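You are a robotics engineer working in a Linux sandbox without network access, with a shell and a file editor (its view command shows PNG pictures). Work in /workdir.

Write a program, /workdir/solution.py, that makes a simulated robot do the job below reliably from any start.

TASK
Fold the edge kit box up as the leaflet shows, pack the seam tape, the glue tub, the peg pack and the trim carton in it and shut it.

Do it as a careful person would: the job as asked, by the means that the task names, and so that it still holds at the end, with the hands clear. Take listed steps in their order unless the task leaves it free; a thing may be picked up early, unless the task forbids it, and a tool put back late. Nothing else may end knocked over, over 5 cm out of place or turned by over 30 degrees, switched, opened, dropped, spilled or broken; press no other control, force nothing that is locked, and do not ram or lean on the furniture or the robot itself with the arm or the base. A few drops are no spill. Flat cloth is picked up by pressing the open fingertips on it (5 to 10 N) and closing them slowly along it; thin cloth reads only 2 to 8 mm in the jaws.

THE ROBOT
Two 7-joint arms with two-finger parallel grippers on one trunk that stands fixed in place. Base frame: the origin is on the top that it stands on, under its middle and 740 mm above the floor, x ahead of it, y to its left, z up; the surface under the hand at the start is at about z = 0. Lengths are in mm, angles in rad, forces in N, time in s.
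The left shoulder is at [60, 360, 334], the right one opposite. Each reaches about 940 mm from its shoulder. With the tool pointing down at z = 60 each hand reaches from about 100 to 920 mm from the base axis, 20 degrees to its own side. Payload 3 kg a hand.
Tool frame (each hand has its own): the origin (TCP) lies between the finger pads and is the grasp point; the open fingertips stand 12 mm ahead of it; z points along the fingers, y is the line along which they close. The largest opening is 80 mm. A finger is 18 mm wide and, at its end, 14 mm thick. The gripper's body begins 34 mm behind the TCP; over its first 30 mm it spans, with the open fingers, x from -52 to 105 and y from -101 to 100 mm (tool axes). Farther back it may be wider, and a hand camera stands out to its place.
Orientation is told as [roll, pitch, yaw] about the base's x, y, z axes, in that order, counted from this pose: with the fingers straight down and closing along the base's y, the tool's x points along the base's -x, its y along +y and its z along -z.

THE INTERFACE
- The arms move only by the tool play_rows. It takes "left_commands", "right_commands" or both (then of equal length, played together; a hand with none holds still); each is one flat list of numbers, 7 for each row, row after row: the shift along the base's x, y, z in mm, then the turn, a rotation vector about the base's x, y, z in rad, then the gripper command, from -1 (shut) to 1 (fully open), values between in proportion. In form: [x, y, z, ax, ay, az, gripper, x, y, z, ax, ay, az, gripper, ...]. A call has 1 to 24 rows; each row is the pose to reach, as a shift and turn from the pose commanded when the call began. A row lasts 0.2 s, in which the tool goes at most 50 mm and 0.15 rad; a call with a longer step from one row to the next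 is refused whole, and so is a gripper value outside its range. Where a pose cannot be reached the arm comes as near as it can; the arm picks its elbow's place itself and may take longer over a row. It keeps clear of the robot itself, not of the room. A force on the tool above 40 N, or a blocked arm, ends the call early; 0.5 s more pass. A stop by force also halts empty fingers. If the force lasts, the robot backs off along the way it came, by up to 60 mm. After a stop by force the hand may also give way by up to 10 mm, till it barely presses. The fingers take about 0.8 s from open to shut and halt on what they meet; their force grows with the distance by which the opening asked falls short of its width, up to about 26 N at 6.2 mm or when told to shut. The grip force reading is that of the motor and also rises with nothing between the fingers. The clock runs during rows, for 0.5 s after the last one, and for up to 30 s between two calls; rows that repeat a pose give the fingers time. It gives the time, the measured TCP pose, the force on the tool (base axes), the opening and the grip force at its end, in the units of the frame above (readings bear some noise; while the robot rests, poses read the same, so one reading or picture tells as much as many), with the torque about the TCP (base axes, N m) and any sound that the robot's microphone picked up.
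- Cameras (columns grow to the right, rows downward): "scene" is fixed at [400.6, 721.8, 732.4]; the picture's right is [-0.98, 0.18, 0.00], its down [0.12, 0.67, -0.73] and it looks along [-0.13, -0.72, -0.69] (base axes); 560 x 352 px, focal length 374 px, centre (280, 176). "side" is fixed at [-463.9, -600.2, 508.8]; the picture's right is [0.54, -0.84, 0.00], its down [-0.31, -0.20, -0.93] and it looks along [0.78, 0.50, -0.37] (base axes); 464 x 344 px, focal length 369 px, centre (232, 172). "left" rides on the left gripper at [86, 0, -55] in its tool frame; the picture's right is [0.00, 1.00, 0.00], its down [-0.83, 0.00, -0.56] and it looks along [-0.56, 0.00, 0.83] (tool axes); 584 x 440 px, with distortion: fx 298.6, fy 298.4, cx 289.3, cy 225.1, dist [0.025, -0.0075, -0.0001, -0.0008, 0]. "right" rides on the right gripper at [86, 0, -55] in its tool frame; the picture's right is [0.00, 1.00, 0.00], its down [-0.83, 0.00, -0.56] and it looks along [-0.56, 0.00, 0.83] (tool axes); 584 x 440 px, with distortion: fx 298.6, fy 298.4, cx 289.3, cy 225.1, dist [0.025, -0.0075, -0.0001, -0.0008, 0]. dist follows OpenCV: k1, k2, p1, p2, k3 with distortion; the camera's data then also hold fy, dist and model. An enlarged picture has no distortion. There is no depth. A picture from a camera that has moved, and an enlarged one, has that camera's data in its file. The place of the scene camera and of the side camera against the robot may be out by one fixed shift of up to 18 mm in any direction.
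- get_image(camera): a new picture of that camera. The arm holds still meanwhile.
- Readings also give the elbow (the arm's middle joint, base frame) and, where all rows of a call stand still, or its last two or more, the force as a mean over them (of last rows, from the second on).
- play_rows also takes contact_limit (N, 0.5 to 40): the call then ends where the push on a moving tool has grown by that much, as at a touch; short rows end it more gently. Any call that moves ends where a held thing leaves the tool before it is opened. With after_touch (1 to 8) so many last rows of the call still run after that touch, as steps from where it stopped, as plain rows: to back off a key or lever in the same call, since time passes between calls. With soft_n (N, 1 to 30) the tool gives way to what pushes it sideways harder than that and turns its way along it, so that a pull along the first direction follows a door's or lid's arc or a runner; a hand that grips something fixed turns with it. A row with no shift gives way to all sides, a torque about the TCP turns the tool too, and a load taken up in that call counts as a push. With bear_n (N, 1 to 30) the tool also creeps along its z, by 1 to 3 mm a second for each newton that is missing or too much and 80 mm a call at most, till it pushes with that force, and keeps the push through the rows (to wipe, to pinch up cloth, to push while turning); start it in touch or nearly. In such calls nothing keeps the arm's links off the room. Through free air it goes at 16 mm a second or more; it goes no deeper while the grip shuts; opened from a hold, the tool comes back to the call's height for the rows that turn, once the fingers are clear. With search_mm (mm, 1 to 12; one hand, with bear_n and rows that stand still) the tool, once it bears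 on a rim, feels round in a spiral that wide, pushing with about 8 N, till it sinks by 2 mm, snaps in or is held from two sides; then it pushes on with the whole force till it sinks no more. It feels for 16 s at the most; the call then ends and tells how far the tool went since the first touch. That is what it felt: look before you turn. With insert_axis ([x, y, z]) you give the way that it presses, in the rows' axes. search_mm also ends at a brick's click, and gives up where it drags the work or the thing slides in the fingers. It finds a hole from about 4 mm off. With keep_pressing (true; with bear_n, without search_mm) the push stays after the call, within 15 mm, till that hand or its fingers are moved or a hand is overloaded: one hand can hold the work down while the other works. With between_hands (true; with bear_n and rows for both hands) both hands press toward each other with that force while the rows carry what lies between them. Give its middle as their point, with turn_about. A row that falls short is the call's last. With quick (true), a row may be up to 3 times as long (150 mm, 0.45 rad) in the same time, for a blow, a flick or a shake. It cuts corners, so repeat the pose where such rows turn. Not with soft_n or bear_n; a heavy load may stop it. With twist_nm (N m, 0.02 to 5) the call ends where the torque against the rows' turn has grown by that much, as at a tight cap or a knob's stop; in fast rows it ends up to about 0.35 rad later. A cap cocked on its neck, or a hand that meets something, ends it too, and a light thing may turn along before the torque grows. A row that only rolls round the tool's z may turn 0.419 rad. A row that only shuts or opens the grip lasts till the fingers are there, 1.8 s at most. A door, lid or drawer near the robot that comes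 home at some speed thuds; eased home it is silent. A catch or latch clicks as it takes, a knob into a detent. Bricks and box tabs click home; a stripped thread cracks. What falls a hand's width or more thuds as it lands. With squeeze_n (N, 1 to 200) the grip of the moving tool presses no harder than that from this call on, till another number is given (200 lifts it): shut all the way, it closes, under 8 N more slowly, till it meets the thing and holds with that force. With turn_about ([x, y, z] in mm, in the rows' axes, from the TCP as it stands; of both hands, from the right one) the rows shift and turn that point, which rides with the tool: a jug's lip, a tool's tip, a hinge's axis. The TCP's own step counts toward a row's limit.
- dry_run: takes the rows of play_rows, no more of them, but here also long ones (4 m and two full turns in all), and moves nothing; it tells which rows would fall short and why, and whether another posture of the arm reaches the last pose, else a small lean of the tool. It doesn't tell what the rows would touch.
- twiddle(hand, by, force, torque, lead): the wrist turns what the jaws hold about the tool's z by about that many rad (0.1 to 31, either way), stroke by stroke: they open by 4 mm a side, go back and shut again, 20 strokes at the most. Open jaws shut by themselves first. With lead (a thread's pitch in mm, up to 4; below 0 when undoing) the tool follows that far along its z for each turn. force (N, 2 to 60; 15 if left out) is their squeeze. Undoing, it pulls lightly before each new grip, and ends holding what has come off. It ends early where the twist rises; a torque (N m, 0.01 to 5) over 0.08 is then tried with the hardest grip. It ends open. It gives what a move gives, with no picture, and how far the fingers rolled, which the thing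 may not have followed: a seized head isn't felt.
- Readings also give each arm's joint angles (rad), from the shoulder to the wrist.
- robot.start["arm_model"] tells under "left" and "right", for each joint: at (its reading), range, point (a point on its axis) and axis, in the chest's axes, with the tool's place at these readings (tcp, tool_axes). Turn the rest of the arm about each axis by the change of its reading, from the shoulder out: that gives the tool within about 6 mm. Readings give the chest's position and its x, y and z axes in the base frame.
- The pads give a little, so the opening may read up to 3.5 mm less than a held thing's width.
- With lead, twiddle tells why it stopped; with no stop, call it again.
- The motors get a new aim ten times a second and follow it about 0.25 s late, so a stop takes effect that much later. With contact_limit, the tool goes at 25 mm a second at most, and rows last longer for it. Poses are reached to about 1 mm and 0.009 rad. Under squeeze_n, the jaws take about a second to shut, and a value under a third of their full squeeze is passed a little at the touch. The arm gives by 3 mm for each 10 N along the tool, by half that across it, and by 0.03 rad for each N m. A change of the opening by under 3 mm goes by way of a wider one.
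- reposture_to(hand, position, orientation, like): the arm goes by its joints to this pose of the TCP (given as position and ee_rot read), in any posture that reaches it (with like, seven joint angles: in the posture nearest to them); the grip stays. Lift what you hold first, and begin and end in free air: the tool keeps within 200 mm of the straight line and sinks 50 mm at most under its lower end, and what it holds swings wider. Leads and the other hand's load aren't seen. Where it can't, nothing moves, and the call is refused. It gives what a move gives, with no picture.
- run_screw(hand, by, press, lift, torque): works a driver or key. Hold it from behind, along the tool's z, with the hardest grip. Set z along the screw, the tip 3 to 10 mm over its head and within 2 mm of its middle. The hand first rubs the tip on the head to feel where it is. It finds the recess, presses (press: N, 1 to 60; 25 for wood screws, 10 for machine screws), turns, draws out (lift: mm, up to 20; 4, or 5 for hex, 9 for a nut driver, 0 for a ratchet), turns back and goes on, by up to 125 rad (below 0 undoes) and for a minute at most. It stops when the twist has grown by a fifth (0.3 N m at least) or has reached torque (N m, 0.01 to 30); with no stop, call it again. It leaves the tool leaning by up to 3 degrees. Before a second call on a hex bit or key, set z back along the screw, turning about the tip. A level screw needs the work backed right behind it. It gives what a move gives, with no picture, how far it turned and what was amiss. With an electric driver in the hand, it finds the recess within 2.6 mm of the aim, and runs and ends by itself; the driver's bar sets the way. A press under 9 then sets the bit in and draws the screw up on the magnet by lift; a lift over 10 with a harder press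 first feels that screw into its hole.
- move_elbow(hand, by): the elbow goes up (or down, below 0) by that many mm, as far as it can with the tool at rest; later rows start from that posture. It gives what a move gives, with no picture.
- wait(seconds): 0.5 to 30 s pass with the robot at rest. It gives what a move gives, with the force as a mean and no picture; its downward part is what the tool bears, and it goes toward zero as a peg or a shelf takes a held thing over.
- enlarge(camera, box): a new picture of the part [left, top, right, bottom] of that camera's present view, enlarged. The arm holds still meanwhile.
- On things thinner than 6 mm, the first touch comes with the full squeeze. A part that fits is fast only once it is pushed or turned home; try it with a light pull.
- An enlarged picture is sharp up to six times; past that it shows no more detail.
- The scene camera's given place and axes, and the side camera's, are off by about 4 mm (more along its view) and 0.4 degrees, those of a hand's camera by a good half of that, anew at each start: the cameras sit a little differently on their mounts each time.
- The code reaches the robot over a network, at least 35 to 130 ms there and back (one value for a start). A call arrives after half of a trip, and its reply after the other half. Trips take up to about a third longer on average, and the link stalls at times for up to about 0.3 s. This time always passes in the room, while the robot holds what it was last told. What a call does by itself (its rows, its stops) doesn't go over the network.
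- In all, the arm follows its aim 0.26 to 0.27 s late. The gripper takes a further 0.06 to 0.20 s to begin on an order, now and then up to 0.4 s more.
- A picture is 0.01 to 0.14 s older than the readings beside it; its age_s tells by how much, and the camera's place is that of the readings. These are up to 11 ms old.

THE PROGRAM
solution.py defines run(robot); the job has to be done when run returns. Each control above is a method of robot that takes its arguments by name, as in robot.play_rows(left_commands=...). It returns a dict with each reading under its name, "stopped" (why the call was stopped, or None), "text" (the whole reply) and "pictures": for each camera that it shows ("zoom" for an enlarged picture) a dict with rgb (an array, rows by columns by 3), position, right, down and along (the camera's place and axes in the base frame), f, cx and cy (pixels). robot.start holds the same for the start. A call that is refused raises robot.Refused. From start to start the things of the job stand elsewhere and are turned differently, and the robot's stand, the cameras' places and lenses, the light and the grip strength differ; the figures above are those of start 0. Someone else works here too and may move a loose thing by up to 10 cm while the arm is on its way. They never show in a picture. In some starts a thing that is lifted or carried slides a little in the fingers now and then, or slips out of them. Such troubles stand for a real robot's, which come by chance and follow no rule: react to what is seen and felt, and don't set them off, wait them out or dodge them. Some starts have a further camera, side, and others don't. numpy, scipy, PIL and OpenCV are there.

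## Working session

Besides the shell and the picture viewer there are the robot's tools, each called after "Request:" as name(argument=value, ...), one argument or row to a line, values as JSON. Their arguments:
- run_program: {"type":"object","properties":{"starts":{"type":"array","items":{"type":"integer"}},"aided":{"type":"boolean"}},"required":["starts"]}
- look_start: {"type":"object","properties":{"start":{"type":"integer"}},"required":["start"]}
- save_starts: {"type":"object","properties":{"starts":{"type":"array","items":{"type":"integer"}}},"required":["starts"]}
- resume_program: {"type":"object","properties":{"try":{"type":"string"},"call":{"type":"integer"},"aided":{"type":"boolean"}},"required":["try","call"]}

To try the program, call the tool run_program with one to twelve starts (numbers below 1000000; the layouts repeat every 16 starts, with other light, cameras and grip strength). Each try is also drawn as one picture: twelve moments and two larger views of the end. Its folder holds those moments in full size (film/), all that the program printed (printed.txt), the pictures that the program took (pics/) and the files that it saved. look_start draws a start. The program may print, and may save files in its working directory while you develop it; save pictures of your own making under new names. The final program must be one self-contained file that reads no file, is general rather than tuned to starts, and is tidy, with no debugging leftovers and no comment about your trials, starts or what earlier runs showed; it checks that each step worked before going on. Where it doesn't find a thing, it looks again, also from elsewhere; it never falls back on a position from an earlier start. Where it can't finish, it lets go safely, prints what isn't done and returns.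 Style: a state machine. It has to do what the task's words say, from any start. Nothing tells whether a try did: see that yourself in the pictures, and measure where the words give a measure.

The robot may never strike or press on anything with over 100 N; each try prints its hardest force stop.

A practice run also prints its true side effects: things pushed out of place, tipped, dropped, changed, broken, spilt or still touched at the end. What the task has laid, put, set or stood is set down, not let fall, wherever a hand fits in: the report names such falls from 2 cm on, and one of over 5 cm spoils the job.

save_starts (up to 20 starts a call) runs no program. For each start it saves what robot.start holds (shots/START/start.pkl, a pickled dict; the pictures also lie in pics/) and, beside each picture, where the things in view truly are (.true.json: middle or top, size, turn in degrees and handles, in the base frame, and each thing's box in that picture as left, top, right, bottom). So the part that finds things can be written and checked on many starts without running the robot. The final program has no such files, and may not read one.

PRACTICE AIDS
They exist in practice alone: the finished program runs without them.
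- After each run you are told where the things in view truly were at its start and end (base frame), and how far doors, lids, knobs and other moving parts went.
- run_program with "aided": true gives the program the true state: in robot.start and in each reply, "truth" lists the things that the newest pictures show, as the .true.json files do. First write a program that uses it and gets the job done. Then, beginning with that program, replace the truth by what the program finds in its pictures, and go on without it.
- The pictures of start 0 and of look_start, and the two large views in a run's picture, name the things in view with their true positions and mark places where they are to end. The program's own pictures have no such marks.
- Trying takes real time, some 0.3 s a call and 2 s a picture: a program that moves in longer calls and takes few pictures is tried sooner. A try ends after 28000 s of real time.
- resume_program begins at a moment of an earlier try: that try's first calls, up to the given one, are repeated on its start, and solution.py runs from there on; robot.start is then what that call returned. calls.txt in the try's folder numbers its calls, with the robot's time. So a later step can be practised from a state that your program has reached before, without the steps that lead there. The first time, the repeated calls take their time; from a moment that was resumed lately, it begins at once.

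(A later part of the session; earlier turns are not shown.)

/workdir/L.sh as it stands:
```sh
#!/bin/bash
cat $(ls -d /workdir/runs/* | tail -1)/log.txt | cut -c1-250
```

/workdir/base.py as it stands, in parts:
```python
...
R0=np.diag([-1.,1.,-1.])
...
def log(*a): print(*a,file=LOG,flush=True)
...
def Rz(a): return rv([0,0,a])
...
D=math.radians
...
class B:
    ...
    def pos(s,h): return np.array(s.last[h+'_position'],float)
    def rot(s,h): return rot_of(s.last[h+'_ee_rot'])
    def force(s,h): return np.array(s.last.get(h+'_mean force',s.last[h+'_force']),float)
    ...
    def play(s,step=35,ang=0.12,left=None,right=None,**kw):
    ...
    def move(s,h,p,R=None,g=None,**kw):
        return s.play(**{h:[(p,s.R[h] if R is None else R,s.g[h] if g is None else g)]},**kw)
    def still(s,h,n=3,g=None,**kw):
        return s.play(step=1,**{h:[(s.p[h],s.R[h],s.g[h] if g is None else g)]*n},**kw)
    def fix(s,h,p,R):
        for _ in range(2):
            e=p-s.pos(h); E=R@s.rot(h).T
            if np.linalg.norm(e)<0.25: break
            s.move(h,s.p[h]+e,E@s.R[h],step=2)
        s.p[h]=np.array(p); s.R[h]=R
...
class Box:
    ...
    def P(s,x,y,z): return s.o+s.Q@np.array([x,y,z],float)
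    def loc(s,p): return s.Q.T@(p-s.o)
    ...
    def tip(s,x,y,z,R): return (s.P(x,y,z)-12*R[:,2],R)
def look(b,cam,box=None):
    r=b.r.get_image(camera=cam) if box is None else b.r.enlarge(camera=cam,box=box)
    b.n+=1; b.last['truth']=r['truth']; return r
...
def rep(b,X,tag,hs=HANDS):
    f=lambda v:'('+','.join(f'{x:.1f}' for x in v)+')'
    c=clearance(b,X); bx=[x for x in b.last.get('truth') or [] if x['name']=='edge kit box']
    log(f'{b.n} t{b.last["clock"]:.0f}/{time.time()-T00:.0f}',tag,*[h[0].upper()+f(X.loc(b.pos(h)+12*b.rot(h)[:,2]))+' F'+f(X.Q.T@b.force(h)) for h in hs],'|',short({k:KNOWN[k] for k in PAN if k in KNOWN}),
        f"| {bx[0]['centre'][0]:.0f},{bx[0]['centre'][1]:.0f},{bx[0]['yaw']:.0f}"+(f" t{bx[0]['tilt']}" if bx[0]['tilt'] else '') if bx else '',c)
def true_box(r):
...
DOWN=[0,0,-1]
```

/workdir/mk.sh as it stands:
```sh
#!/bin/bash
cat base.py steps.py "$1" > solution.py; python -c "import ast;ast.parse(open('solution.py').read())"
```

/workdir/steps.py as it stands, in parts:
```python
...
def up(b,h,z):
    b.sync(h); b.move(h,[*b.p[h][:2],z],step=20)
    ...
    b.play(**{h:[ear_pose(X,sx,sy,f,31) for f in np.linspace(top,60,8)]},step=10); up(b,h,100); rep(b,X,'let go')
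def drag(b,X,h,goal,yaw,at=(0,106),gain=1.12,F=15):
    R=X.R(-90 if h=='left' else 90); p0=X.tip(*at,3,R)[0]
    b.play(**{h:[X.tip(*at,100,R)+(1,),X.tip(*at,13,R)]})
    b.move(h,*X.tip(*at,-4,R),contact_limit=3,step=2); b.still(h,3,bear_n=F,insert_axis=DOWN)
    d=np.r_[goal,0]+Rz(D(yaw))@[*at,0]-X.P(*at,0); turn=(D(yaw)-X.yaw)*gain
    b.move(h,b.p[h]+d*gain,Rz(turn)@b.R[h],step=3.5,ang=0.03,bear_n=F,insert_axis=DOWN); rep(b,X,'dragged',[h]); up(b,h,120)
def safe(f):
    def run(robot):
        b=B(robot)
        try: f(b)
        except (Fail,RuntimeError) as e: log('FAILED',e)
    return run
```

View /workdir/tmp/leaf.png

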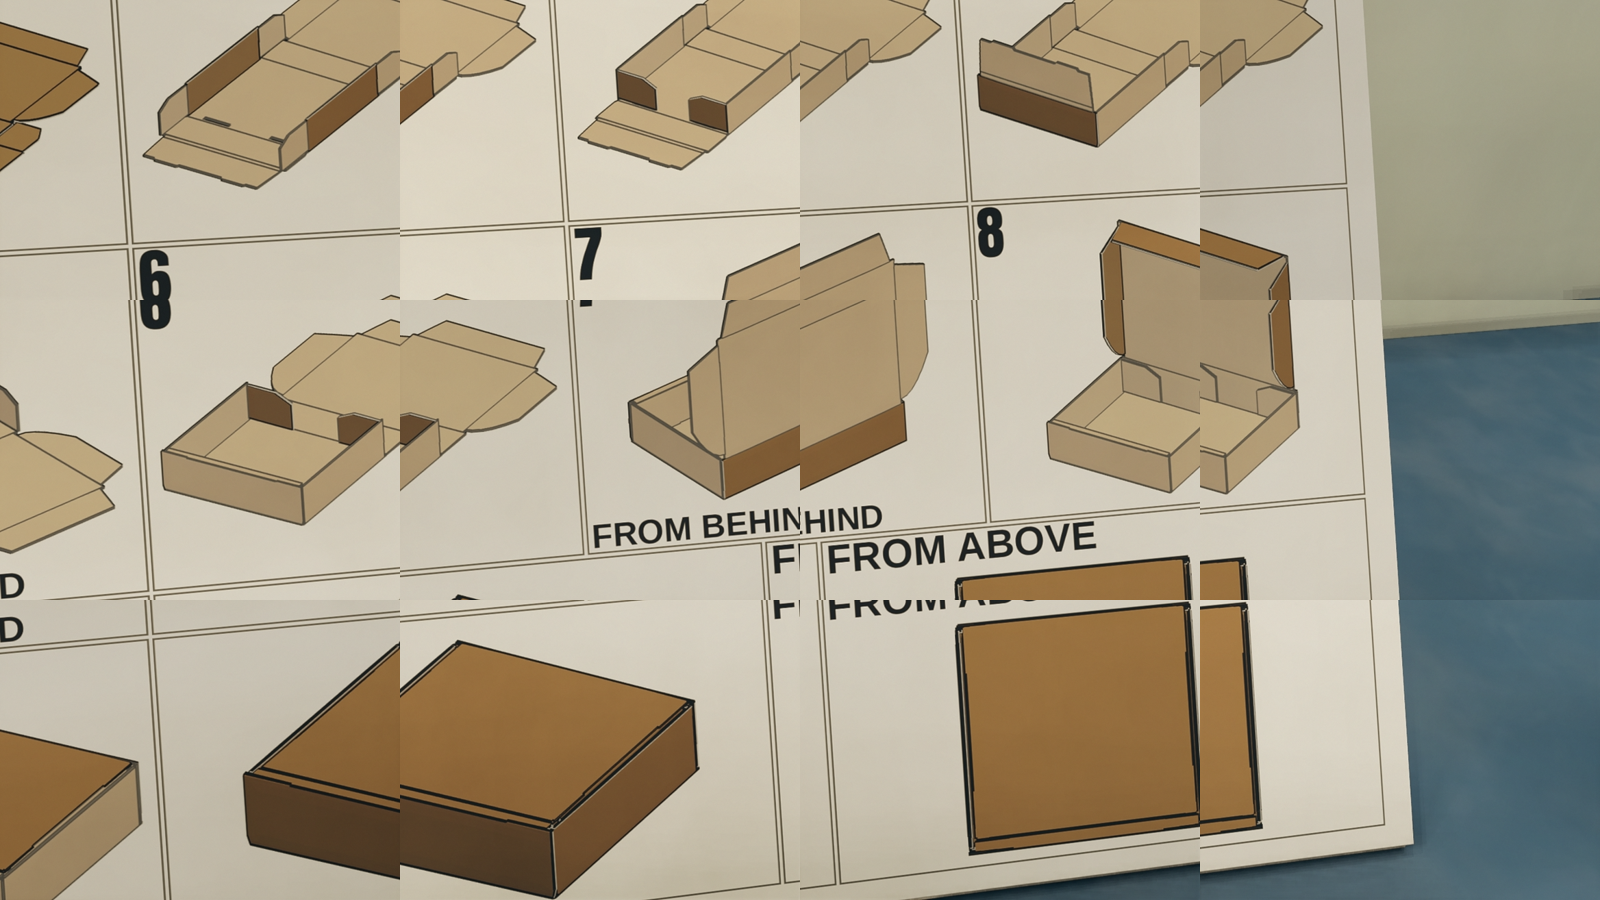

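View /workdir/tmp/ortho.png

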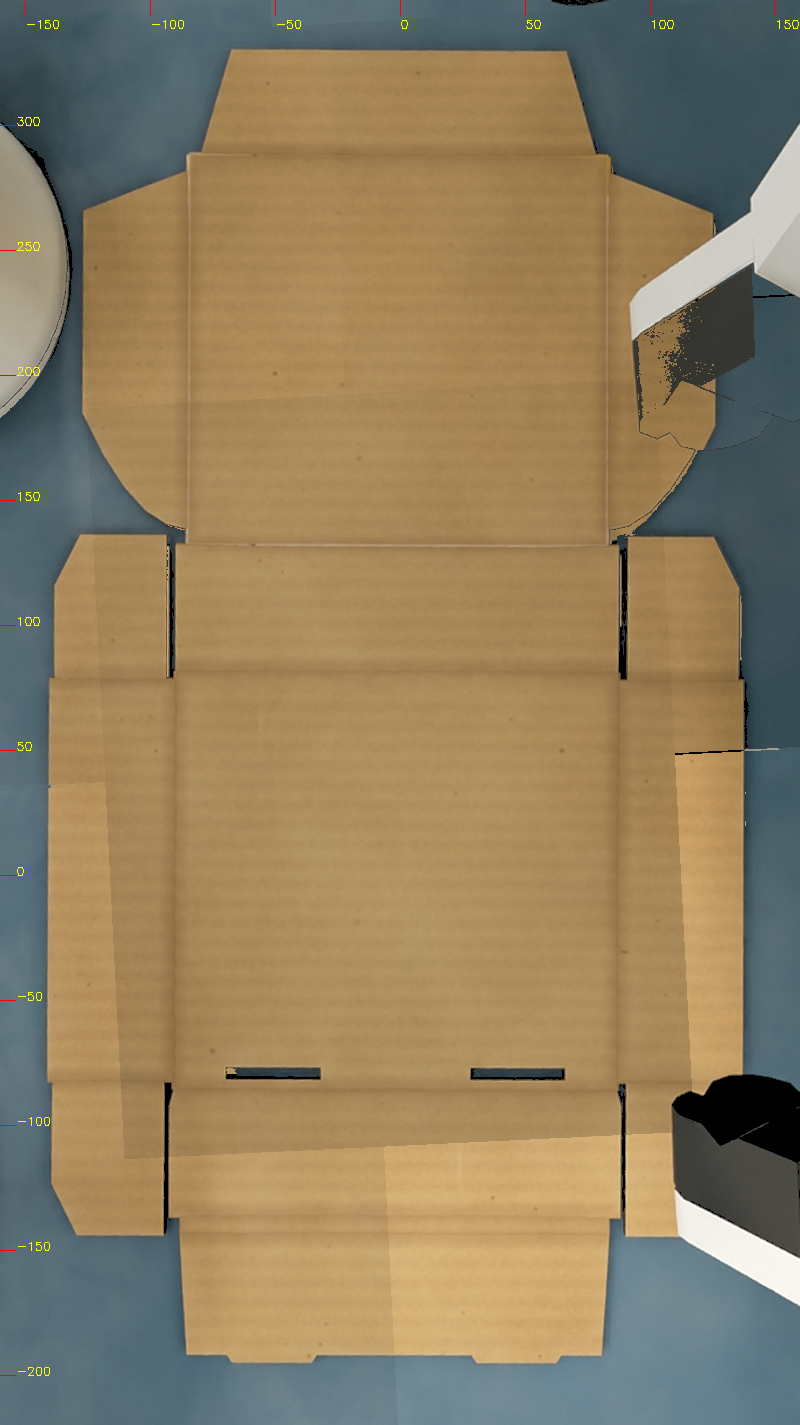

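View /workdir/runs/030_start1/film.png

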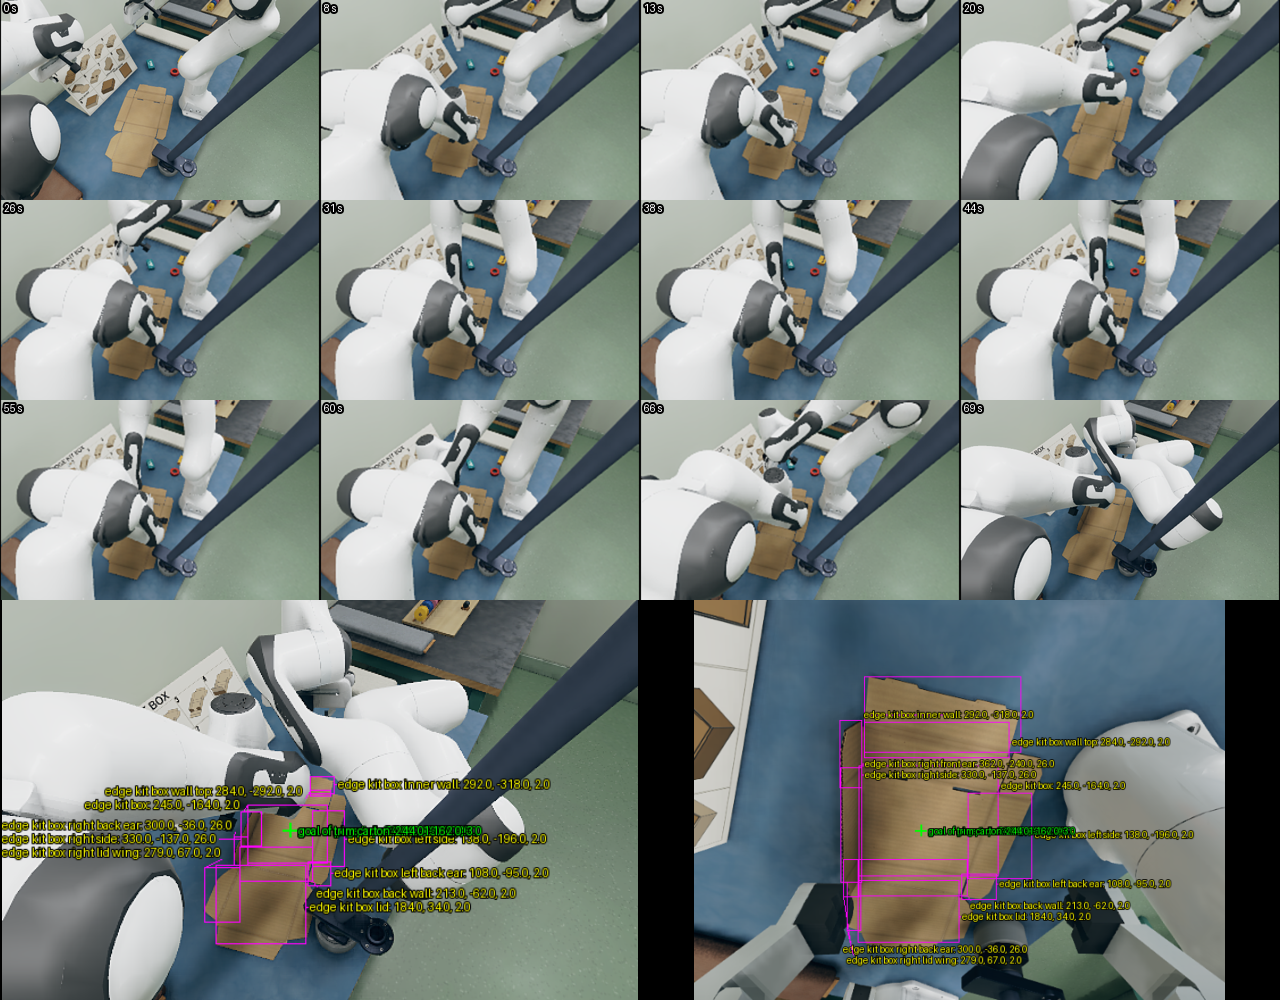

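```bash
cd /workdir && python - <<'E'
s=open('steps.py').read()
i=s.index('def drag('); j=s.index('def safe(')
s=s[:i]+'''def drag(b,X,h,goal,yaw,at=(0,106),gain=1.1,F=8,step=2.2,hy=None):
    R=X.R((-90 if h=='left' else 90) if hy is None else hy)
    b.play(**{h:[X.tip(*at,100,R)+(1,),X.tip(*at,11,R)]})
    b.move(h,*X.tip(*at,-4,R),contact_limit=3,step=2); b.still(h,2,bear_n=F,insert_axis=DOWN)
    d=np.r_[goal,0]+Rz(D(yaw))@[*at,0]-X.P(*at,0); turn=(D(yaw)-X.yaw)*gain
    p=b.p[h]+d*gain; R=Rz(turn)@b.R[h]
    for k in range(20):
        p[2]=b.p[h][2]
        b.move(h,p,R,step=step,ang=step/120,bear_n=F,insert_axis=DOWN)
        if not b.last['stopped']: break
        b.move(h,b.p[h]+[0,0,-10],contact_limit=2,step=2)
    rep(b,X,'dragged',[h]); up(b,h,120)
'''+s[j:]
open('steps.py','w').write(s)
E
cat > e.py <<'E'
@safe
def run(b):
    X=true_box(b.last); log('t0',time.time()%10000)
    b.play(left=[([300,50,300],X.R(-90),1)],right=[([380,-430,300],X.R(30),1)])
    look(b,'left'); X=true_box(b.last)
    for k in range(3):
        log('box',X.o,math.degrees(X.yaw))
        if np.hypot(X.o[0]-270,X.o[1])<6 and abs(X.yaw)<D(2): break
        drag(b,X,'left',(270,0),0,at=(0,106 if X.o[1]<0 else 0))
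        look(b,'left'); X=true_box(b.last)
    log('box',X.o,math.degrees(X.yaw),time.time()%10000)
E
./mk.sh e.py
```

```text
(no output)
```

Request:
run_program(
  starts=[1,6,2,15],
  aided=true,
)

```text
start 1: the program ran to its end; ended at 60 s after 23 calls; force stops 0; side effects: none; picture: runs/031_start1/film.png
truly, at the start (base frame, mm): edge kit box middle [246.0, -175.0, 2.0], turned 19.0 degrees; seam tape middle [248.0, -511.0, 10.0], turned 173.0 degrees; edge kit box inside top [245.0, -173.0, 3.0], turned 19.0 degrees; glue tub middle [141.0, -576.0, 12.0], turned -8.0 degrees; peg pack middle [412.0, -487.0, 11.0], turned 135.0 degrees; trim carton middle [255.0, -629.0, 10.0], turned 100.0 degrees; box leaflet middle [570.0, -217.0, 133.0], turned -91.0 degrees; edge kit box right back ear middle [316.0, -39.0, 2.0], turned to 0.0 degrees (shut 90.0, open 0.0); edge kit box inner wall middle [299.0, -328.0, 2.0], turned to 0.0 degrees (shut 90.0, open 0.0); edge kit box right side middle [351.0, -138.0, 2.0], turned to 0.0 degrees (shut 90.0, open 0.0); edge kit box wall top middle [290.0, -302.0, 2.0], turned to -0.0 degrees (shut 90.0, open 0.0); edge kit box right front ear middle [386.0, -240.0, 2.0], turned to -0.0 degrees (shut 90.0, open 0.0); edge kit box right lid wing middle [272.0, 57.0, 2.0], turned to 0.0 degrees (shut 90.0, open 0.0); edge kit box front wall middle [280.0, -275.0, 2.0], turned to -0.0 degrees (shut 90.0, open 0.0); edge kit box left front ear middle [176.0, -313.0, 2.0], turned to -0.0 degrees (shut 90.0, open 0.0); edge kit box back wall middle [211.0, -75.0, 2.0], turned to -0.0 degrees (shut 90.0, open 0.0)
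truly, at the end (base frame, mm): edge kit box middle [288.0, -17.0, 2.0], turned 13.0 degrees; seam tape middle [248.0, -511.0, 10.0], turned 173.0 degrees; edge kit box inside top [287.0, -15.0, 3.0], turned 13.0 degrees; glue tub middle [141.0, -576.0, 12.0], turned -8.0 degrees; peg pack middle [412.0, -487.0, 11.0], turned 135.0 degrees; trim carton middle [255.0, -629.0, 10.0], turned 100.0 degrees; edge kit box back wall middle [263.0, 87.0, 2.0], turned to 0.0 degrees (shut 90.0, open 0.0); edge kit box lid middle [241.0, 185.0, 2.0], turned to -0.0 degrees (shut 90.0, open 0.0); edge kit box right back ear middle [372.0, 111.0, 2.0], turned to 0.1 degrees (shut 90.0, open 0.0); edge kit box right lid wing middle [338.0, 211.0, 2.0], turned to 0.2 degrees (shut 90.0, open 0.0); edge kit box left back ear middle [156.0, 61.0, 2.0], turned to 0.2 degrees (shut 90.0, open 0.0); edge kit box left lid wing middle [142.0, 165.0, 2.0], turned to 0.2 degrees (shut 90.0, open 0.0); edge kit box right side middle [396.0, 8.0, 2.0], turned to 0.1 degrees (shut 90.0, open 0.0); edge kit box left side middle [179.0, -42.0, 2.0], turned to 0.2 degrees (shut 90.0, open 0.0); edge kit box lid flap middle [219.0, 279.0, 2.0], turned to 0.6 degrees (shut 90.0, open 0.0); edge kit box front wall middle [312.0, -120.0, 2.0], turned to 0.0 degrees (shut 90.0, open 0.0)
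truly, parts that move: edge kit box right back ear turns from 90 (shut) to 0 (open) degrees: 0 at the start, 0 to 0.1 on the way, 0.1 at the end; edge kit box inner wall turns from 90 (shut) to 0 (open) degrees: 0 at the start, 0 to 0 on the way, 0 at the end; edge kit box right side turns from 90 (shut) to 0 (open) degrees: 0 at the start, 0 to 0.1 on the way, 0.1 at the end; edge kit box wall top turns from 90 (shut) to 0 (open) degrees: -0 at the start, -0 to -0 on the way, -0 at the end; edge kit box right front ear turns from 90 (shut) to 0 (open) degrees: -0 at the start, -0 to -0 on the way, -0 at the end; edge kit box right lid wing turns from 90 (shut) to 0 (open) degrees: 0 at the start, 0 to 0.2 on the way, 0.2 at the end; edge kit box front wall turns from 90 (shut) to 0 (open) degrees: -0 at the start, -0 to -0 on the way, 0 at the end; edge kit box left front ear turns from 90 (shut) to 0 (open) degrees: -0 at the start, -0 to -0 on the way, -0 at the end

start 6: the program ran to its end; ended at 70 s after 25 calls; force stops 0; side effects: none; picture: runs/031_start6/film.png
truly, at the start (base frame, mm): edge kit box middle [248.0, -240.0, 2.0], turned 24.0 degrees; seam tape middle [192.0, -581.0, 10.0], turned 39.0 degrees; edge kit box inside top [247.0, -238.0, 3.0], turned 24.0 degrees; glue tub middle [450.0, -432.0, 12.0], turned -145.0 degrees; peg pack middle [79.0, -573.0, 11.0], turned -171.0 degrees; trim carton middle [317.0, -471.0, 10.0], turned -146.0 degrees; box leaflet middle [600.0, -224.0, 133.0], turned -91.0 degrees; edge kit box right side middle [350.0, -195.0, 2.0], turned to 0.0 degrees (shut 90.0, open 0.0); edge kit box right back ear middle [307.0, -98.0, 2.0], turned to 0.0 degrees (shut 90.0, open 0.0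); edge kit box right front ear middle [393.0, -293.0, 2.0], turned to -0.0 degrees (shut 90.0, open 0.0); edge kit box right lid wing middle [255.0, -6.0, 2.0], turned to 0.0 degrees (shut 90.0, open 0.0); edge kit box back wall middle [205.0, -143.0, 2.0], turned to -0.0 degrees (shut 90.0, open 0.0); edge kit box front wall middle [291.0, -337.0, 2.0], turned to -0.0 degrees (shut 90.0, open 0.0); edge kit box wall top middle [302.0, -362.0, 2.0], turned to -0.0 degrees (shut 90.0, open 0.0)
truly, at the end (base frame, mm): edge kit box middle [291.0, -20.0, 2.0], turned 14.0 degrees; seam tape middle [192.0, -581.0, 10.0], turned 39.0 degrees; edge kit box inside top [291.0, -19.0, 3.0], turned 14.0 degrees; glue tub middle [450.0, -432.0, 12.0], turned -145.0 degrees; peg pack middle [79.0, -573.0, 11.0], turned -171.0 degrees; trim carton middle [317.0, -471.0, 10.0], turned -146.0 degrees; edge kit box back wall middle [264.0, 83.0, 2.0], turned to -0.0 degrees (shut 90.0, open 0.0); edge kit box lid middle [239.0, 180.0, 2.0], turned to 0.0 degrees (shut 90.0, open 0.0); edge kit box right back ear middle [372.0, 110.0, 2.0], turned to 0.1 degrees (shut 90.0, open 0.0); edge kit box right lid wing middle [336.0, 209.0, 2.0], turned to 0.2 degrees (shut 90.0, open 0.0); edge kit box left back ear middle [157.0, 54.0, 2.0], turned to 0.1 degrees (shut 90.0, open 0.0); edge kit box left lid wing middle [141.0, 158.0, 2.0], turned to 0.2 degrees (shut 90.0, open 0.0); edge kit box right side middle [399.0, 7.0, 2.0], turned to 0.2 degrees (shut 90.0, open 0.0); edge kit box lid flap middle [215.0, 274.0, 2.0], turned to 0.8 degrees (shut 90.0, open 0.0); edge kit box left side middle [183.0, -48.0, 2.0], turned to 0.1 degrees (shut 90.0, open 0.0); edge kit box front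 wall middle [317.0, -123.0, 2.0], turned to 0.0 degrees (shut 90.0, open 0.0)
truly, parts that move: edge kit box right side turns from 90 (shut) to 0 (open) degrees: 0 at the start, 0 to 0.2 on the way, 0.2 at the end; edge kit box right back ear turns from 90 (shut) to 0 (open) degrees: 0 at the start, 0 to 0.1 on the way, 0.1 at the end; edge kit box right front ear turns from 90 (shut) to 0 (open) degrees: -0 at the start, -0 to -0 on the way, -0 at the end; edge kit box right lid wing turns from 90 (shut) to 0 (open) degrees: 0 at the start, 0 to 0.3 on the way, 0.2 at the end; edge kit box back wall turns from 90 (shut) to 0 (open) degrees: -0 at the start, -0 to -0 on the way, -0 at the end; edge kit box front wall turns from 90 (shut) to 0 (open) degrees: -0 at the start, -0 to -0 on the way, 0 at the end; edge kit box wall top turns from 90 (shut) to 0 (open) degrees: -0 at the start, -0 to -0 on the way, -0 at the end; edge kit box inner wall turns from 90 (shut) to 0 (open) degrees: 0 at the start, 0 to 0 on the way, 0 at the end

start 2: the program ran to its end; ended at 83 s after 53 calls; force stops 16, the hardest at 40 N; side effects: none; picture: runs/031_start2/film.png
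truly, at the start (base frame, mm): edge kit box middle [215.0, 113.0, 2.0], turned -25.0 degrees; seam tape middle [340.0, -171.0, 10.0], turned -112.0 degrees; edge kit box inside top [215.0, 114.0, 3.0], turned -25.0 degrees; glue tub middle [84.0, -198.0, 12.0], turned -74.0 degrees; peg pack middle [410.0, -301.0, 11.0], turned -171.0 degrees; trim carton middle [230.0, -270.0, 10.0], turned -180.0 degrees; fabric bolt middle [464.0, -480.0, 20.0], turned -89.0 degrees; box leaflet middle [577.0, 42.0, 133.0], turned -88.0 degrees
truly, at the end (base frame, mm): edge kit box middle [266.0, 11.0, 2.0], turned -10.0 degrees; seam tape middle [345.0, -172.0, 10.0], turned -110.0 degrees; edge kit box inside top [267.0, 12.0, 3.0], turned -10.0 degrees; glue tub middle [84.0, -198.0, 12.0], turned -74.0 degrees; peg pack middle [410.0, -301.0, 11.0], turned -171.0 degrees; trim carton middle [230.0, -270.0, 10.0], turned -180.0 degrees; edge kit box front wall middle [248.0, -94.0, 2.0], turned to 0.0 degrees (shut 90.0, open 0.0); edge kit box right side middle [376.0, -9.0, 2.0], turned to 0.2 degrees (shut 90.0, open 0.0); edge kit box left side middle [157.0, 30.0, 2.0], turned to 0.1 degrees (shut 90.0, open 0.0); edge kit box back wall middle [285.0, 115.0, 2.0], turned to 0.0 degrees (shut 90.0, open 0.0); edge kit box wall top middle [243.0, -121.0, 2.0], turned to -0.0 degrees (shut 90.0, open 0.0); edge kit box right front ear middle [357.0, -115.0, 2.0], turned to 0.0 degrees (shut 90.0, open 0.0); edge kit box inner wall middle [238.0, -149.0, 2.0], turned to -0.0 degrees (shut 90.0, open 0.0); edge kit box left front ear middle [138.0, -76.0, 2.0], turned to 0.0 degrees (shut 90.0, open 0.0); edge kit box right back ear middle [394.0, 95.0, 2.0], turned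 to 0.2 degrees (shut 90.0, open 0.0); edge kit box left back ear middle [175.0, 134.0, 2.0], turned to 0.1 degrees (shut 90.0, open 0.0)
truly, parts that move: edge kit box right side turns from 90 (shut) to 0 (open) degrees: 0 at the start, 0 to 0.2 on the way, 0.2 at the end; edge kit box right front ear turns from 90 (shut) to 0 (open) degrees: -0 at the start, -0 to -0 on the way, 0 at the end; edge kit box right back ear turns from 90 (shut) to 0 (open) degrees: 0 at the start, 0 to 0.2 on the way, 0.2 at the end; edge kit box front wall turns from 90 (shut) to 0 (open) degrees: -0 at the start, -0 to -0 on the way, 0 at the end; edge kit box wall top turns from 90 (shut) to 0 (open) degrees: -0 at the start, -0 to -0 on the way, -0 at the end; edge kit box back wall turns from 90 (shut) to 0 (open) degrees: -0 at the start, -0 to 0.1 on the way, 0 at the end; edge kit box inner wall turns from 90 (shut) to 0 (open) degrees: 0 at the start, 0 to 0 on the way, -0 at the end; edge kit box left side turns from 90 (shut) to 0 (open) degrees: 0 at the start, 0 to 0.1 on the way, 0.1 at the end

start 15: the program ran to its end; ended at 66 s after 28 calls; force stops 3, the hardest at 40 N; side effects: none; picture: runs/031_start15/film.png
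truly, at the start (base frame, mm): edge kit box middle [322.0, 178.0, 2.0], turned 14.0 degrees; seam tape middle [213.0, -56.0, 10.0], turned -52.0 degrees; edge kit box inside top [322.0, 179.0, 3.0], turned 14.0 degrees; glue tub middle [260.0, -336.0, 12.0], turned -139.0 degrees; peg pack middle [398.0, -298.0, 11.0], turned 68.0 degrees; trim carton middle [288.0, -187.0, 10.0], turned -101.0 degrees; box leaflet middle [597.0, 165.0, 133.0], turned -92.0 degrees; fabric bolt middle [464.0, -480.0, 20.0], turned -89.0 degrees; edge kit box right front ear middle [457.0, 101.0, 2.0], turned to -0.0 degrees (shut 90.0, open 0.0); edge kit box right side middle [430.0, 205.0, 2.0], turned to 0.0 degrees (shut 90.0, open 0.0); edge kit box wall top middle [356.0, 48.0, 2.0], turned to -0.0 degrees (shut 90.0, open 0.0); edge kit box inner wall middle [363.0, 21.0, 2.0], turned to 0.0 degrees (shut 90.0, open 0.0); edge kit box front wall middle [349.0, 75.0, 2.0], turned to -0.0 degrees (shut 90.0, open 0.0); edge kit box right back ear middle [404.0, 308.0, 2.0], turned to 0.0 degrees (shut 90.0, open 0.0)
truly, at the end (base frame, mm): edge kit box middle [283.0, 9.0, 2.0], turned 7.0 degrees; seam tape middle [137.0, -121.0, 10.0], turned -83.0 degrees; edge kit box inside top [283.0, 10.0, 3.0], turned 7.0 degrees; glue tub middle [260.0, -336.0, 12.0], turned -139.0 degrees; peg pack middle [398.0, -298.0, 11.0], turned 68.0 degrees; trim carton middle [291.0, -214.0, 10.0], turned -81.0 degrees; edge kit box left side middle [173.0, -4.0, 2.0], turned to 0.1 degrees (shut 90.0, open 0.0); edge kit box front wall middle [296.0, -97.0, 2.0], turned to 0.0 degrees (shut 90.0, open 0.0); edge kit box back wall middle [271.0, 114.0, 2.0], turned to -0.0 degrees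 (shut 90.0, open 0.0); edge kit box wall top middle [299.0, -125.0, 2.0], turned to -0.0 degrees (shut 90.0, open 0.0); edge kit box right side middle [394.0, 22.0, 2.0], turned to 0.1 degrees (shut 90.0, open 0.0); edge kit box left front ear middle [186.0, -111.0, 2.0], turned to 0.2 degrees (shut 90.0, open 0.0); edge kit box left back ear middle [161.0, 101.0, 2.0], turned to 0.2 degrees (shut 90.0, open 0.0); edge kit box inner wall middle [302.0, -152.0, 2.0], turned to -0.0 degrees (shut 90.0, open 0.0); edge kit box right front ear middle [406.0, -85.0, 2.0], turned to 0.0 degrees (shut 90.0, open 0.0); edge kit box right back ear middle [381.0, 127.0, 2.0], turned to 0.1 degrees (shut 90.0, open 0.0)
truly, parts that move: edge kit box right front ear turns from 90 (shut) to 0 (open) degrees: -0 at the start, -0 to -0 on the way, 0 at the end; edge kit box right side turns from 90 (shut) to 0 (open) degrees: 0 at the start, 0 to 0.1 on the way, 0.1 at the end; edge kit box wall top turns from 90 (shut) to 0 (open) degrees: -0 at the start, -0 to -0 on the way, -0 at the end; edge kit box inner wall turns from 90 (shut) to 0 (open) degrees: 0 at the start, 0 to 0 on the way, -0 at the end; edge kit box front wall turns from 90 (shut) to 0 (open) degrees: -0 at the start, -0 to 0.1 on the way, 0 at the end; edge kit box right back ear turns from 90 (shut) to 0 (open) degrees: 0 at the start, 0 to 0.1 on the way, 0.1 at the end; edge kit box left front ear turns from 90 (shut) to 0 (open) degrees: -0 at the start, -0 to 0.2 on the way, 0.2 at the end; edge kit box left side turns from 90 (shut) to 0 (open) degrees: 0 at the start, 0 to 0.1 on the way, 0.1 at the end
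```

```bash
cd /workdir; for d in $(ls -d runs/* | tail -4); do echo $d; cut -c1-220 $d/log.txt; done
```

```text
runs/031_start1
t0 9094.94909286499
box [ 245.7 -174.9    0. ] 19.1291047848158
9 t32/56 dragged L(126.3,272.7,3.2) F(-1.6,-4.3,7.1) |  | 271,-36,11 
box [270.9 -36.1   0. ] 10.987444558270093
15 t45/77 dragged L(27.7,142.4,3.2) F(-3.4,-4.0,8.6) |  | 284,-24,13 
box [284.2 -23.6   0. ] 13.165802183023187
21 t57/93 dragged L(17.4,130.7,3.1) F(-2.1,-3.4,6.8) |  | 287,-17,13 
box [287.6 -16.7   0. ] 13.073168438897973 9192.224424362183
runs/031_start15
t0 9094.945839881897
box [322.4 177.8   0. ] 14.417380447271876
   NOTE ['stopped in row 11 (left hand): the force on the tool passed its limit at 40 N (the readings are from after the stop); the commanded pose is now the measured one']
   NOTE ['stopped in row 24 (left hand): the force on the tool passed its limit at 40 N (the readings are from after the stop); the commanded pose is now the measured one']
   NOTE ['stopped in row 23 (left hand): the force on the tool passed its limit at 40 N (the readings are from after the stop); the commanded pose is now the measured one']
13 t35/59 dragged L(-104.8,-175.5,3.3) F(1.5,3.0,7.5) |  | 310,64,11 
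box [310.1  63.8   0. ] 10.446540472722607
20 t52/89 dragged L(-56.2,-62.1,3.5) F(1.5,1.1,6.6) |  | 294,22,8 
box [293.9  21.8   0. ] 7.987601249378544
26 t63/106 dragged L(-29.1,-19.6,3.4) F(1.4,1.3,7.5) |  | 284,9,7 
box [283.4   8.7   0. ] 6.712524726672079 9205.38687467575
runs/031_start2
t0 9095.398562192917
box [214.8 112.8   0. ] -24.61507621725925
   NOTE ['stopped in row 6 (left hand): the force on the tool passed its limit at 40 N (the readings are from after the stop); the commanded pose is now the measured one']
   NOTE ['stopped in row 3 (left hand): the force on the tool passed its limit at 40 N (the readings are from after the stop); the commanded pose is now the measured one']
   NOTE ['stopped in row 4 (left hand): the force on the tool passed its limit at 40 N (the readings are from after the stop); the commanded pose is now the measured one']
   NOTE ['stopped in row 3 (left hand): the force on the tool passed its limit at 40 N (the readings are from after the stop); the commanded pose is now the measured one']
   NOTE ['stopped in row 3 (left hand): the force on the tool passed its limit at 40 N (the readings are from after the stop); the commanded pose is now the measured one']
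   NOTE ['stopped in row 14 (left hand): the force on the tool passed its limit at 40 N (the readings are from after the stop); the commanded pose is now the measured one']
   NOTE ['stopped in row 14 (left hand): the force on the tool passed its limit at 40 N (the readings are from after the stop); the commanded pose is now the measured one']
   NOTE ['stopped in row 2 (left hand): the force on the tool passed its limit at 40 N (the readings are from after the stop); the commanded pose is now the measured one']
   NOTE ['stopped in row 6 (left hand): the force on the tool passed its limit at 40 N (the readings are from after the stop); the commanded pose is now the measured one']
   NOTE ['stopped in row 3 (left hand): the force on the tool passed its limit at 40 N (the readings are from after the stop); the commanded pose is now the measured one']
27 t44/65 dragged L(107.3,-87.8,3.4) F(-2.5,2.7,6.6) |  | 242,54,-16 
box [242.5  53.8   0. ] -16.47023309171399
   NOTE ['stopped in row 3 (left hand): the force on the tool passed its limit at 40 N (the readings are from after the stop); the commanded pose is now the measured one']
   NOTE ['stopped in row 3 (left hand): the force on the tool passed its limit at 40 N (the readings are from after the stop); the commanded pose is now the measured one']
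   NOTE ['stopped in row 6 (left hand): the force on the tool passed its limit at 40 N (the readings are from after the stop); the commanded pose is now the measured one']
   NOTE ['stopped in row 4 (left hand): the force on the tool passed its limit at 40 N (the readings are from after the stop); the commanded pose is now the measured one']
   NOTE ['stopped in row 20 (left hand): the force on the tool passed its limit at 40 N (the readings are from after the stop); the commanded pose is now the measured one']
43 t68/100 dragged L(45.7,-48.3,3.3) F(-2.5,2.0,7.6) |  | 260,22,-12 
box [259.8  22.    0. ] -11.962726688649663
   NOTE ['stopped in row 3 (left hand): the force on the tool passed its limit at 40 N (the readings are from after the stop); the commanded pose is now the measured one']
51 t80/116 dragged L(16.4,-21.7,3.4) F(-0.4,2.0,4.6) |  | 266,11,-10 
box [266.4  10.7   0. ] -10.072796791467876 9215.28148651123
runs/031_start6
t0 9095.074479818344
box [ 247.9 -239.7    0. ] 23.869396577475303
11 t41/80 dragged L(175.3,327.3,3.2) F(-2.7,-5.8,7.4) |  | 266,-38,11 
box [266.6 -37.5   0. ] 10.596700406931813
17 t55/101 dragged L(32.6,143.7,3.4) F(-3.8,-1.8,7.0) |  | 282,-28,13 
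box [281.9 -28.    0. ] 13.085386256462941
23 t68/119 dragged L(20.1,135.3,3.2) F(-2.0,-3.8,7.0) |  | 291,-21,14 
box [290.7 -20.2   0. ] 14.428398470589672 9217.672836065292
```

```bash
cd /workdir
cat > e.py <<'E'
def edge_pose(X,x,y,z,R):
    return (X.P(x,y,z)-R@np.array([-8.5,0,12]),R)
@safe
def run(b):
    X=true_box(b.last); h='right'
    R=X.R(90,30,90); log(R)
    b.play(left=[([380,300,350],R0,1)],right=[edge_pose(X,0,-75.5,120,R)+(1,)])
    look(b,'right'); X=true_box(b.last)
    for y in (-60,-75.5):
        b.move(h,*edge_pose(X,0,y,9,R),step=20); b.fix(h,*edge_pose(X,0,y,9,R))
        b.move(h,*edge_pose(X,0,y,-3,R),contact_limit=3,step=1)
        log(y,X.loc(b.pos(h)+b.rot(h)@[-8.5,0,12]),b.force(h))
        if y==-60: b.move(h,*edge_pose(X,0,y,9,R))
    look(b,'right')
    b.still(h,6,g=-1,squeeze_n=10)
    log(X.loc(b.pos(h)+b.rot(h)@[-8.5,0,12]),b.force(h),b.last['right_grip_width'],b.last['right_finger_force'])
    look(b,'right')
E
./mk.sh e.py
```

```text
(no output)
```

Request:
run_program(
  starts=[1],
  aided=true,
)

```text
start 1: the program ran to its end; ended at 22 s after 14 calls; force stops 0; side effects: edge box is still touched; picture: runs/032_start1/film.png
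truly, at the start (base frame, mm): edge kit box middle [246.0, -175.0, 2.0], turned 19.0 degrees; seam tape middle [248.0, -511.0, 10.0], turned 173.0 degrees; edge kit box inside top [245.0, -173.0, 3.0], turned 19.0 degrees; glue tub middle [141.0, -576.0, 12.0], turned -8.0 degrees; peg pack middle [412.0, -487.0, 11.0], turned 135.0 degrees; trim carton middle [255.0, -629.0, 10.0], turned 100.0 degrees; box leaflet middle [570.0, -217.0, 133.0], turned -91.0 degrees; edge kit box right back ear middle [316.0, -39.0, 2.0], turned to 0.0 degrees (shut 90.0, open 0.0); edge kit box inner wall middle [299.0, -328.0, 2.0], turned to 0.0 degrees (shut 90.0, open 0.0); edge kit box right side middle [351.0, -138.0, 2.0], turned to 0.0 degrees (shut 90.0, open 0.0); edge kit box wall top middle [290.0, -302.0, 2.0], turned to -0.0 degrees (shut 90.0, open 0.0); edge kit box right front ear middle [386.0, -240.0, 2.0], turned to -0.0 degrees (shut 90.0, open 0.0); edge kit box right lid wing middle [272.0, 57.0, 2.0], turned to 0.0 degrees (shut 90.0, open 0.0); edge kit box front wall middle [280.0, -275.0, 2.0], turned to -0.0 degrees (shut 90.0, open 0.0); edge kit box left front ear middle [176.0, -313.0, 2.0], turned to -0.0 degrees (shut 90.0, open 0.0); edge kit box back wall middle [211.0, -75.0, 2.0], turned to -0.0 degrees (shut 90.0, open 0.0)
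truly, at the end (base frame, mm): edge kit box middle [246.0, -175.0, 2.0], turned 19.0 degrees; seam tape middle [248.0, -511.0, 10.0], turned 173.0 degrees; edge kit box inside top [246.0, -174.0, 3.0], turned 19.0 degrees; glue tub middle [141.0, -576.0, 12.0], turned -8.0 degrees; peg pack middle [412.0, -487.0, 11.0], turned 135.0 degrees; trim carton middle [255.0, -629.0, 10.0], turned 100.0 degrees; edge kit box front wall middle [281.0, -275.0, 2.0], turned to 0.0 degrees (shut 90.0, open 0.0); edge kit box wall top middle [290.0, -302.0, 2.0], turned to -0.0 degrees (shut 90.0, open 0.0); edge kit box inner wall middle [300.0, -328.0, 2.0], turned to -0.0 degrees (shut 90.0, open 0.0); edge kit box left front ear middle [177.0, -313.0, 2.0], turned to 0.0 degrees (shut 90.0, open 0.0); edge kit box right front ear middle [386.0, -240.0, 2.0], turned to 0.0 degrees (shut 90.0, open 0.0); edge kit box left side middle [141.0, -212.0, 2.0], turned to 0.0 degrees (shut 90.0, open 0.0); edge kit box right side middle [351.0, -138.0, 2.0], turned to 0.0 degrees (shut 90.0, open 0.0); edge kit box back wall middle [211.0, -75.0, 2.0], turned to -0.0 degrees (shut 90.0, open 0.0); edge kit box left back ear middle [106.0, -112.0, 2.0], turned to 0.0 degrees (shut 90.0, open 0.0); edge kit box right back ear middle [316.0, -39.0, 2.0], turned to -0.0 degrees (shut 90.0, open 0.0)
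truly, parts that move: edge kit box right back ear turns from 90 (shut) to 0 (open) degrees: 0 at the start, 0 to 0 on the way, -0 at the end; edge kit box inner wall turns from 90 (shut) to 0 (open) degrees: 0 at the start, 0 to 0 on the way, -0 at the end; edge kit box right side turns from 90 (shut) to 0 (open) degrees: 0 at the start, 0 to 0 on the way, 0 at the end; edge kit box wall top turns from 90 (shut) to 0 (open) degrees: -0 at the start, -0 to -0 on the way, -0 at the end; edge kit box right front ear turns from 90 (shut) to 0 (open) degrees: -0 at the start, -0 to -0 on the way, 0 at the end; edge kit box right lid wing turns from 90 (shut) to 0 (open) degrees: 0 at the start, 0 to 0 on the way, 0 at the end; edge kit box front wall turns from 90 (shut) to 0 (open) degrees: -0 at the start, -0 to -0 on the way, 0 at the end; edge kit box left front ear turns from 90 (shut) to 0 (open) degrees: -0 at the start, -0 to -0 on the way, 0 at the end
```

```bash
cd /workdir && ./L.sh; ls runs/032*/pics
```

```text
[[ 0.3 -0.9  0.2]
 [-0.8 -0.3 -0.5]
 [ 0.5 -0.  -0.9]]
-60 [  0.1 -60.1   3.2] [ 0.6 -0.6  0.4]
-75.5 [  0.6 -75.9   2.5] [-1.   0.1  0.9]
[  0.4 -76.    2.5] [ 0.1 -0.   0.3] 57.6 8.6
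000_left.json
000_left.png
000_right.json
000_right.png
000_scene.json
000_scene.png
000_side.json
000_side.png
003_right.json
003_right.png
015_right.json
015_right.png
017_right.json
017_right.png
```

```bash
cd /workdir && python - <<'E'
s=open('steps.py').read()
i=s.index('def drag('); j=s.index('def safe(')
s=s[:i]+'''def edge_pose(X,x,y,z,R):
    return (X.P(x,y,z)-R@np.array([-8.5,0,12]),R)
def mkbox(x,y,d):
    X=Box.__new__(Box); X.o=np.array([x,y,0.]); X.yaw=D(d); X.Q=Rz(X.yaw); return X
def drag(b,X,G,lean=35,ys=-75.2):
    h='right'; R=X.R(90,lean,90)
    b.play(right=[edge_pose(X,0,ys,50,R)+(1,),edge_pose(X,0,ys,8,R)],step=25); b.fix(h,*edge_pose(X,0,ys,8,R))
    b.move(h,*edge_pose(X,0,ys,-3,R),contact_limit=3,step=1)
    b.still(h,3,bear_n=4,insert_axis=DOWN)
    b.still(h,4,g=-1,squeeze_n=15)
    e=X.loc(b.pos(h)+b.rot(h)@[-8.5,0,12]); log('slot grip',e,b.force(h),b.last['right_grip_width'])
    b.move(h,b.p[h]+[0,0,3],step=2)
    b.move(h,*edge_pose(G,e[0],e[1],e[2]+3,G.R(90,lean,90)),step=10,ang=0.04); rep(b,G,'moved',[h]); log(b.last['right_grip_width'])
    b.move(h,b.p[h]-[0,0,2],step=2); b.still(h,3,g=1); up(b,h,120)
'''+s[j:]
open('steps.py','w').write(s)
E
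cat > e.py <<'E'
@safe
def run(b):
    X=true_box(b.last); h='right'
    R=X.R(90,30,90)
    b.play(left=[([380,300,350],R0,1)],right=[edge_pose(X,0,-75.5,120,R)+(1,)])
    look(b,'right'); X=true_box(b.last)
    drag(b,X,mkbox(275,0,0))
    look(b,'right'); X=true_box(b.last); log('box',X.o,math.degrees(X.yaw))
E
./mk.sh e.py
```

```text
(no output)
```

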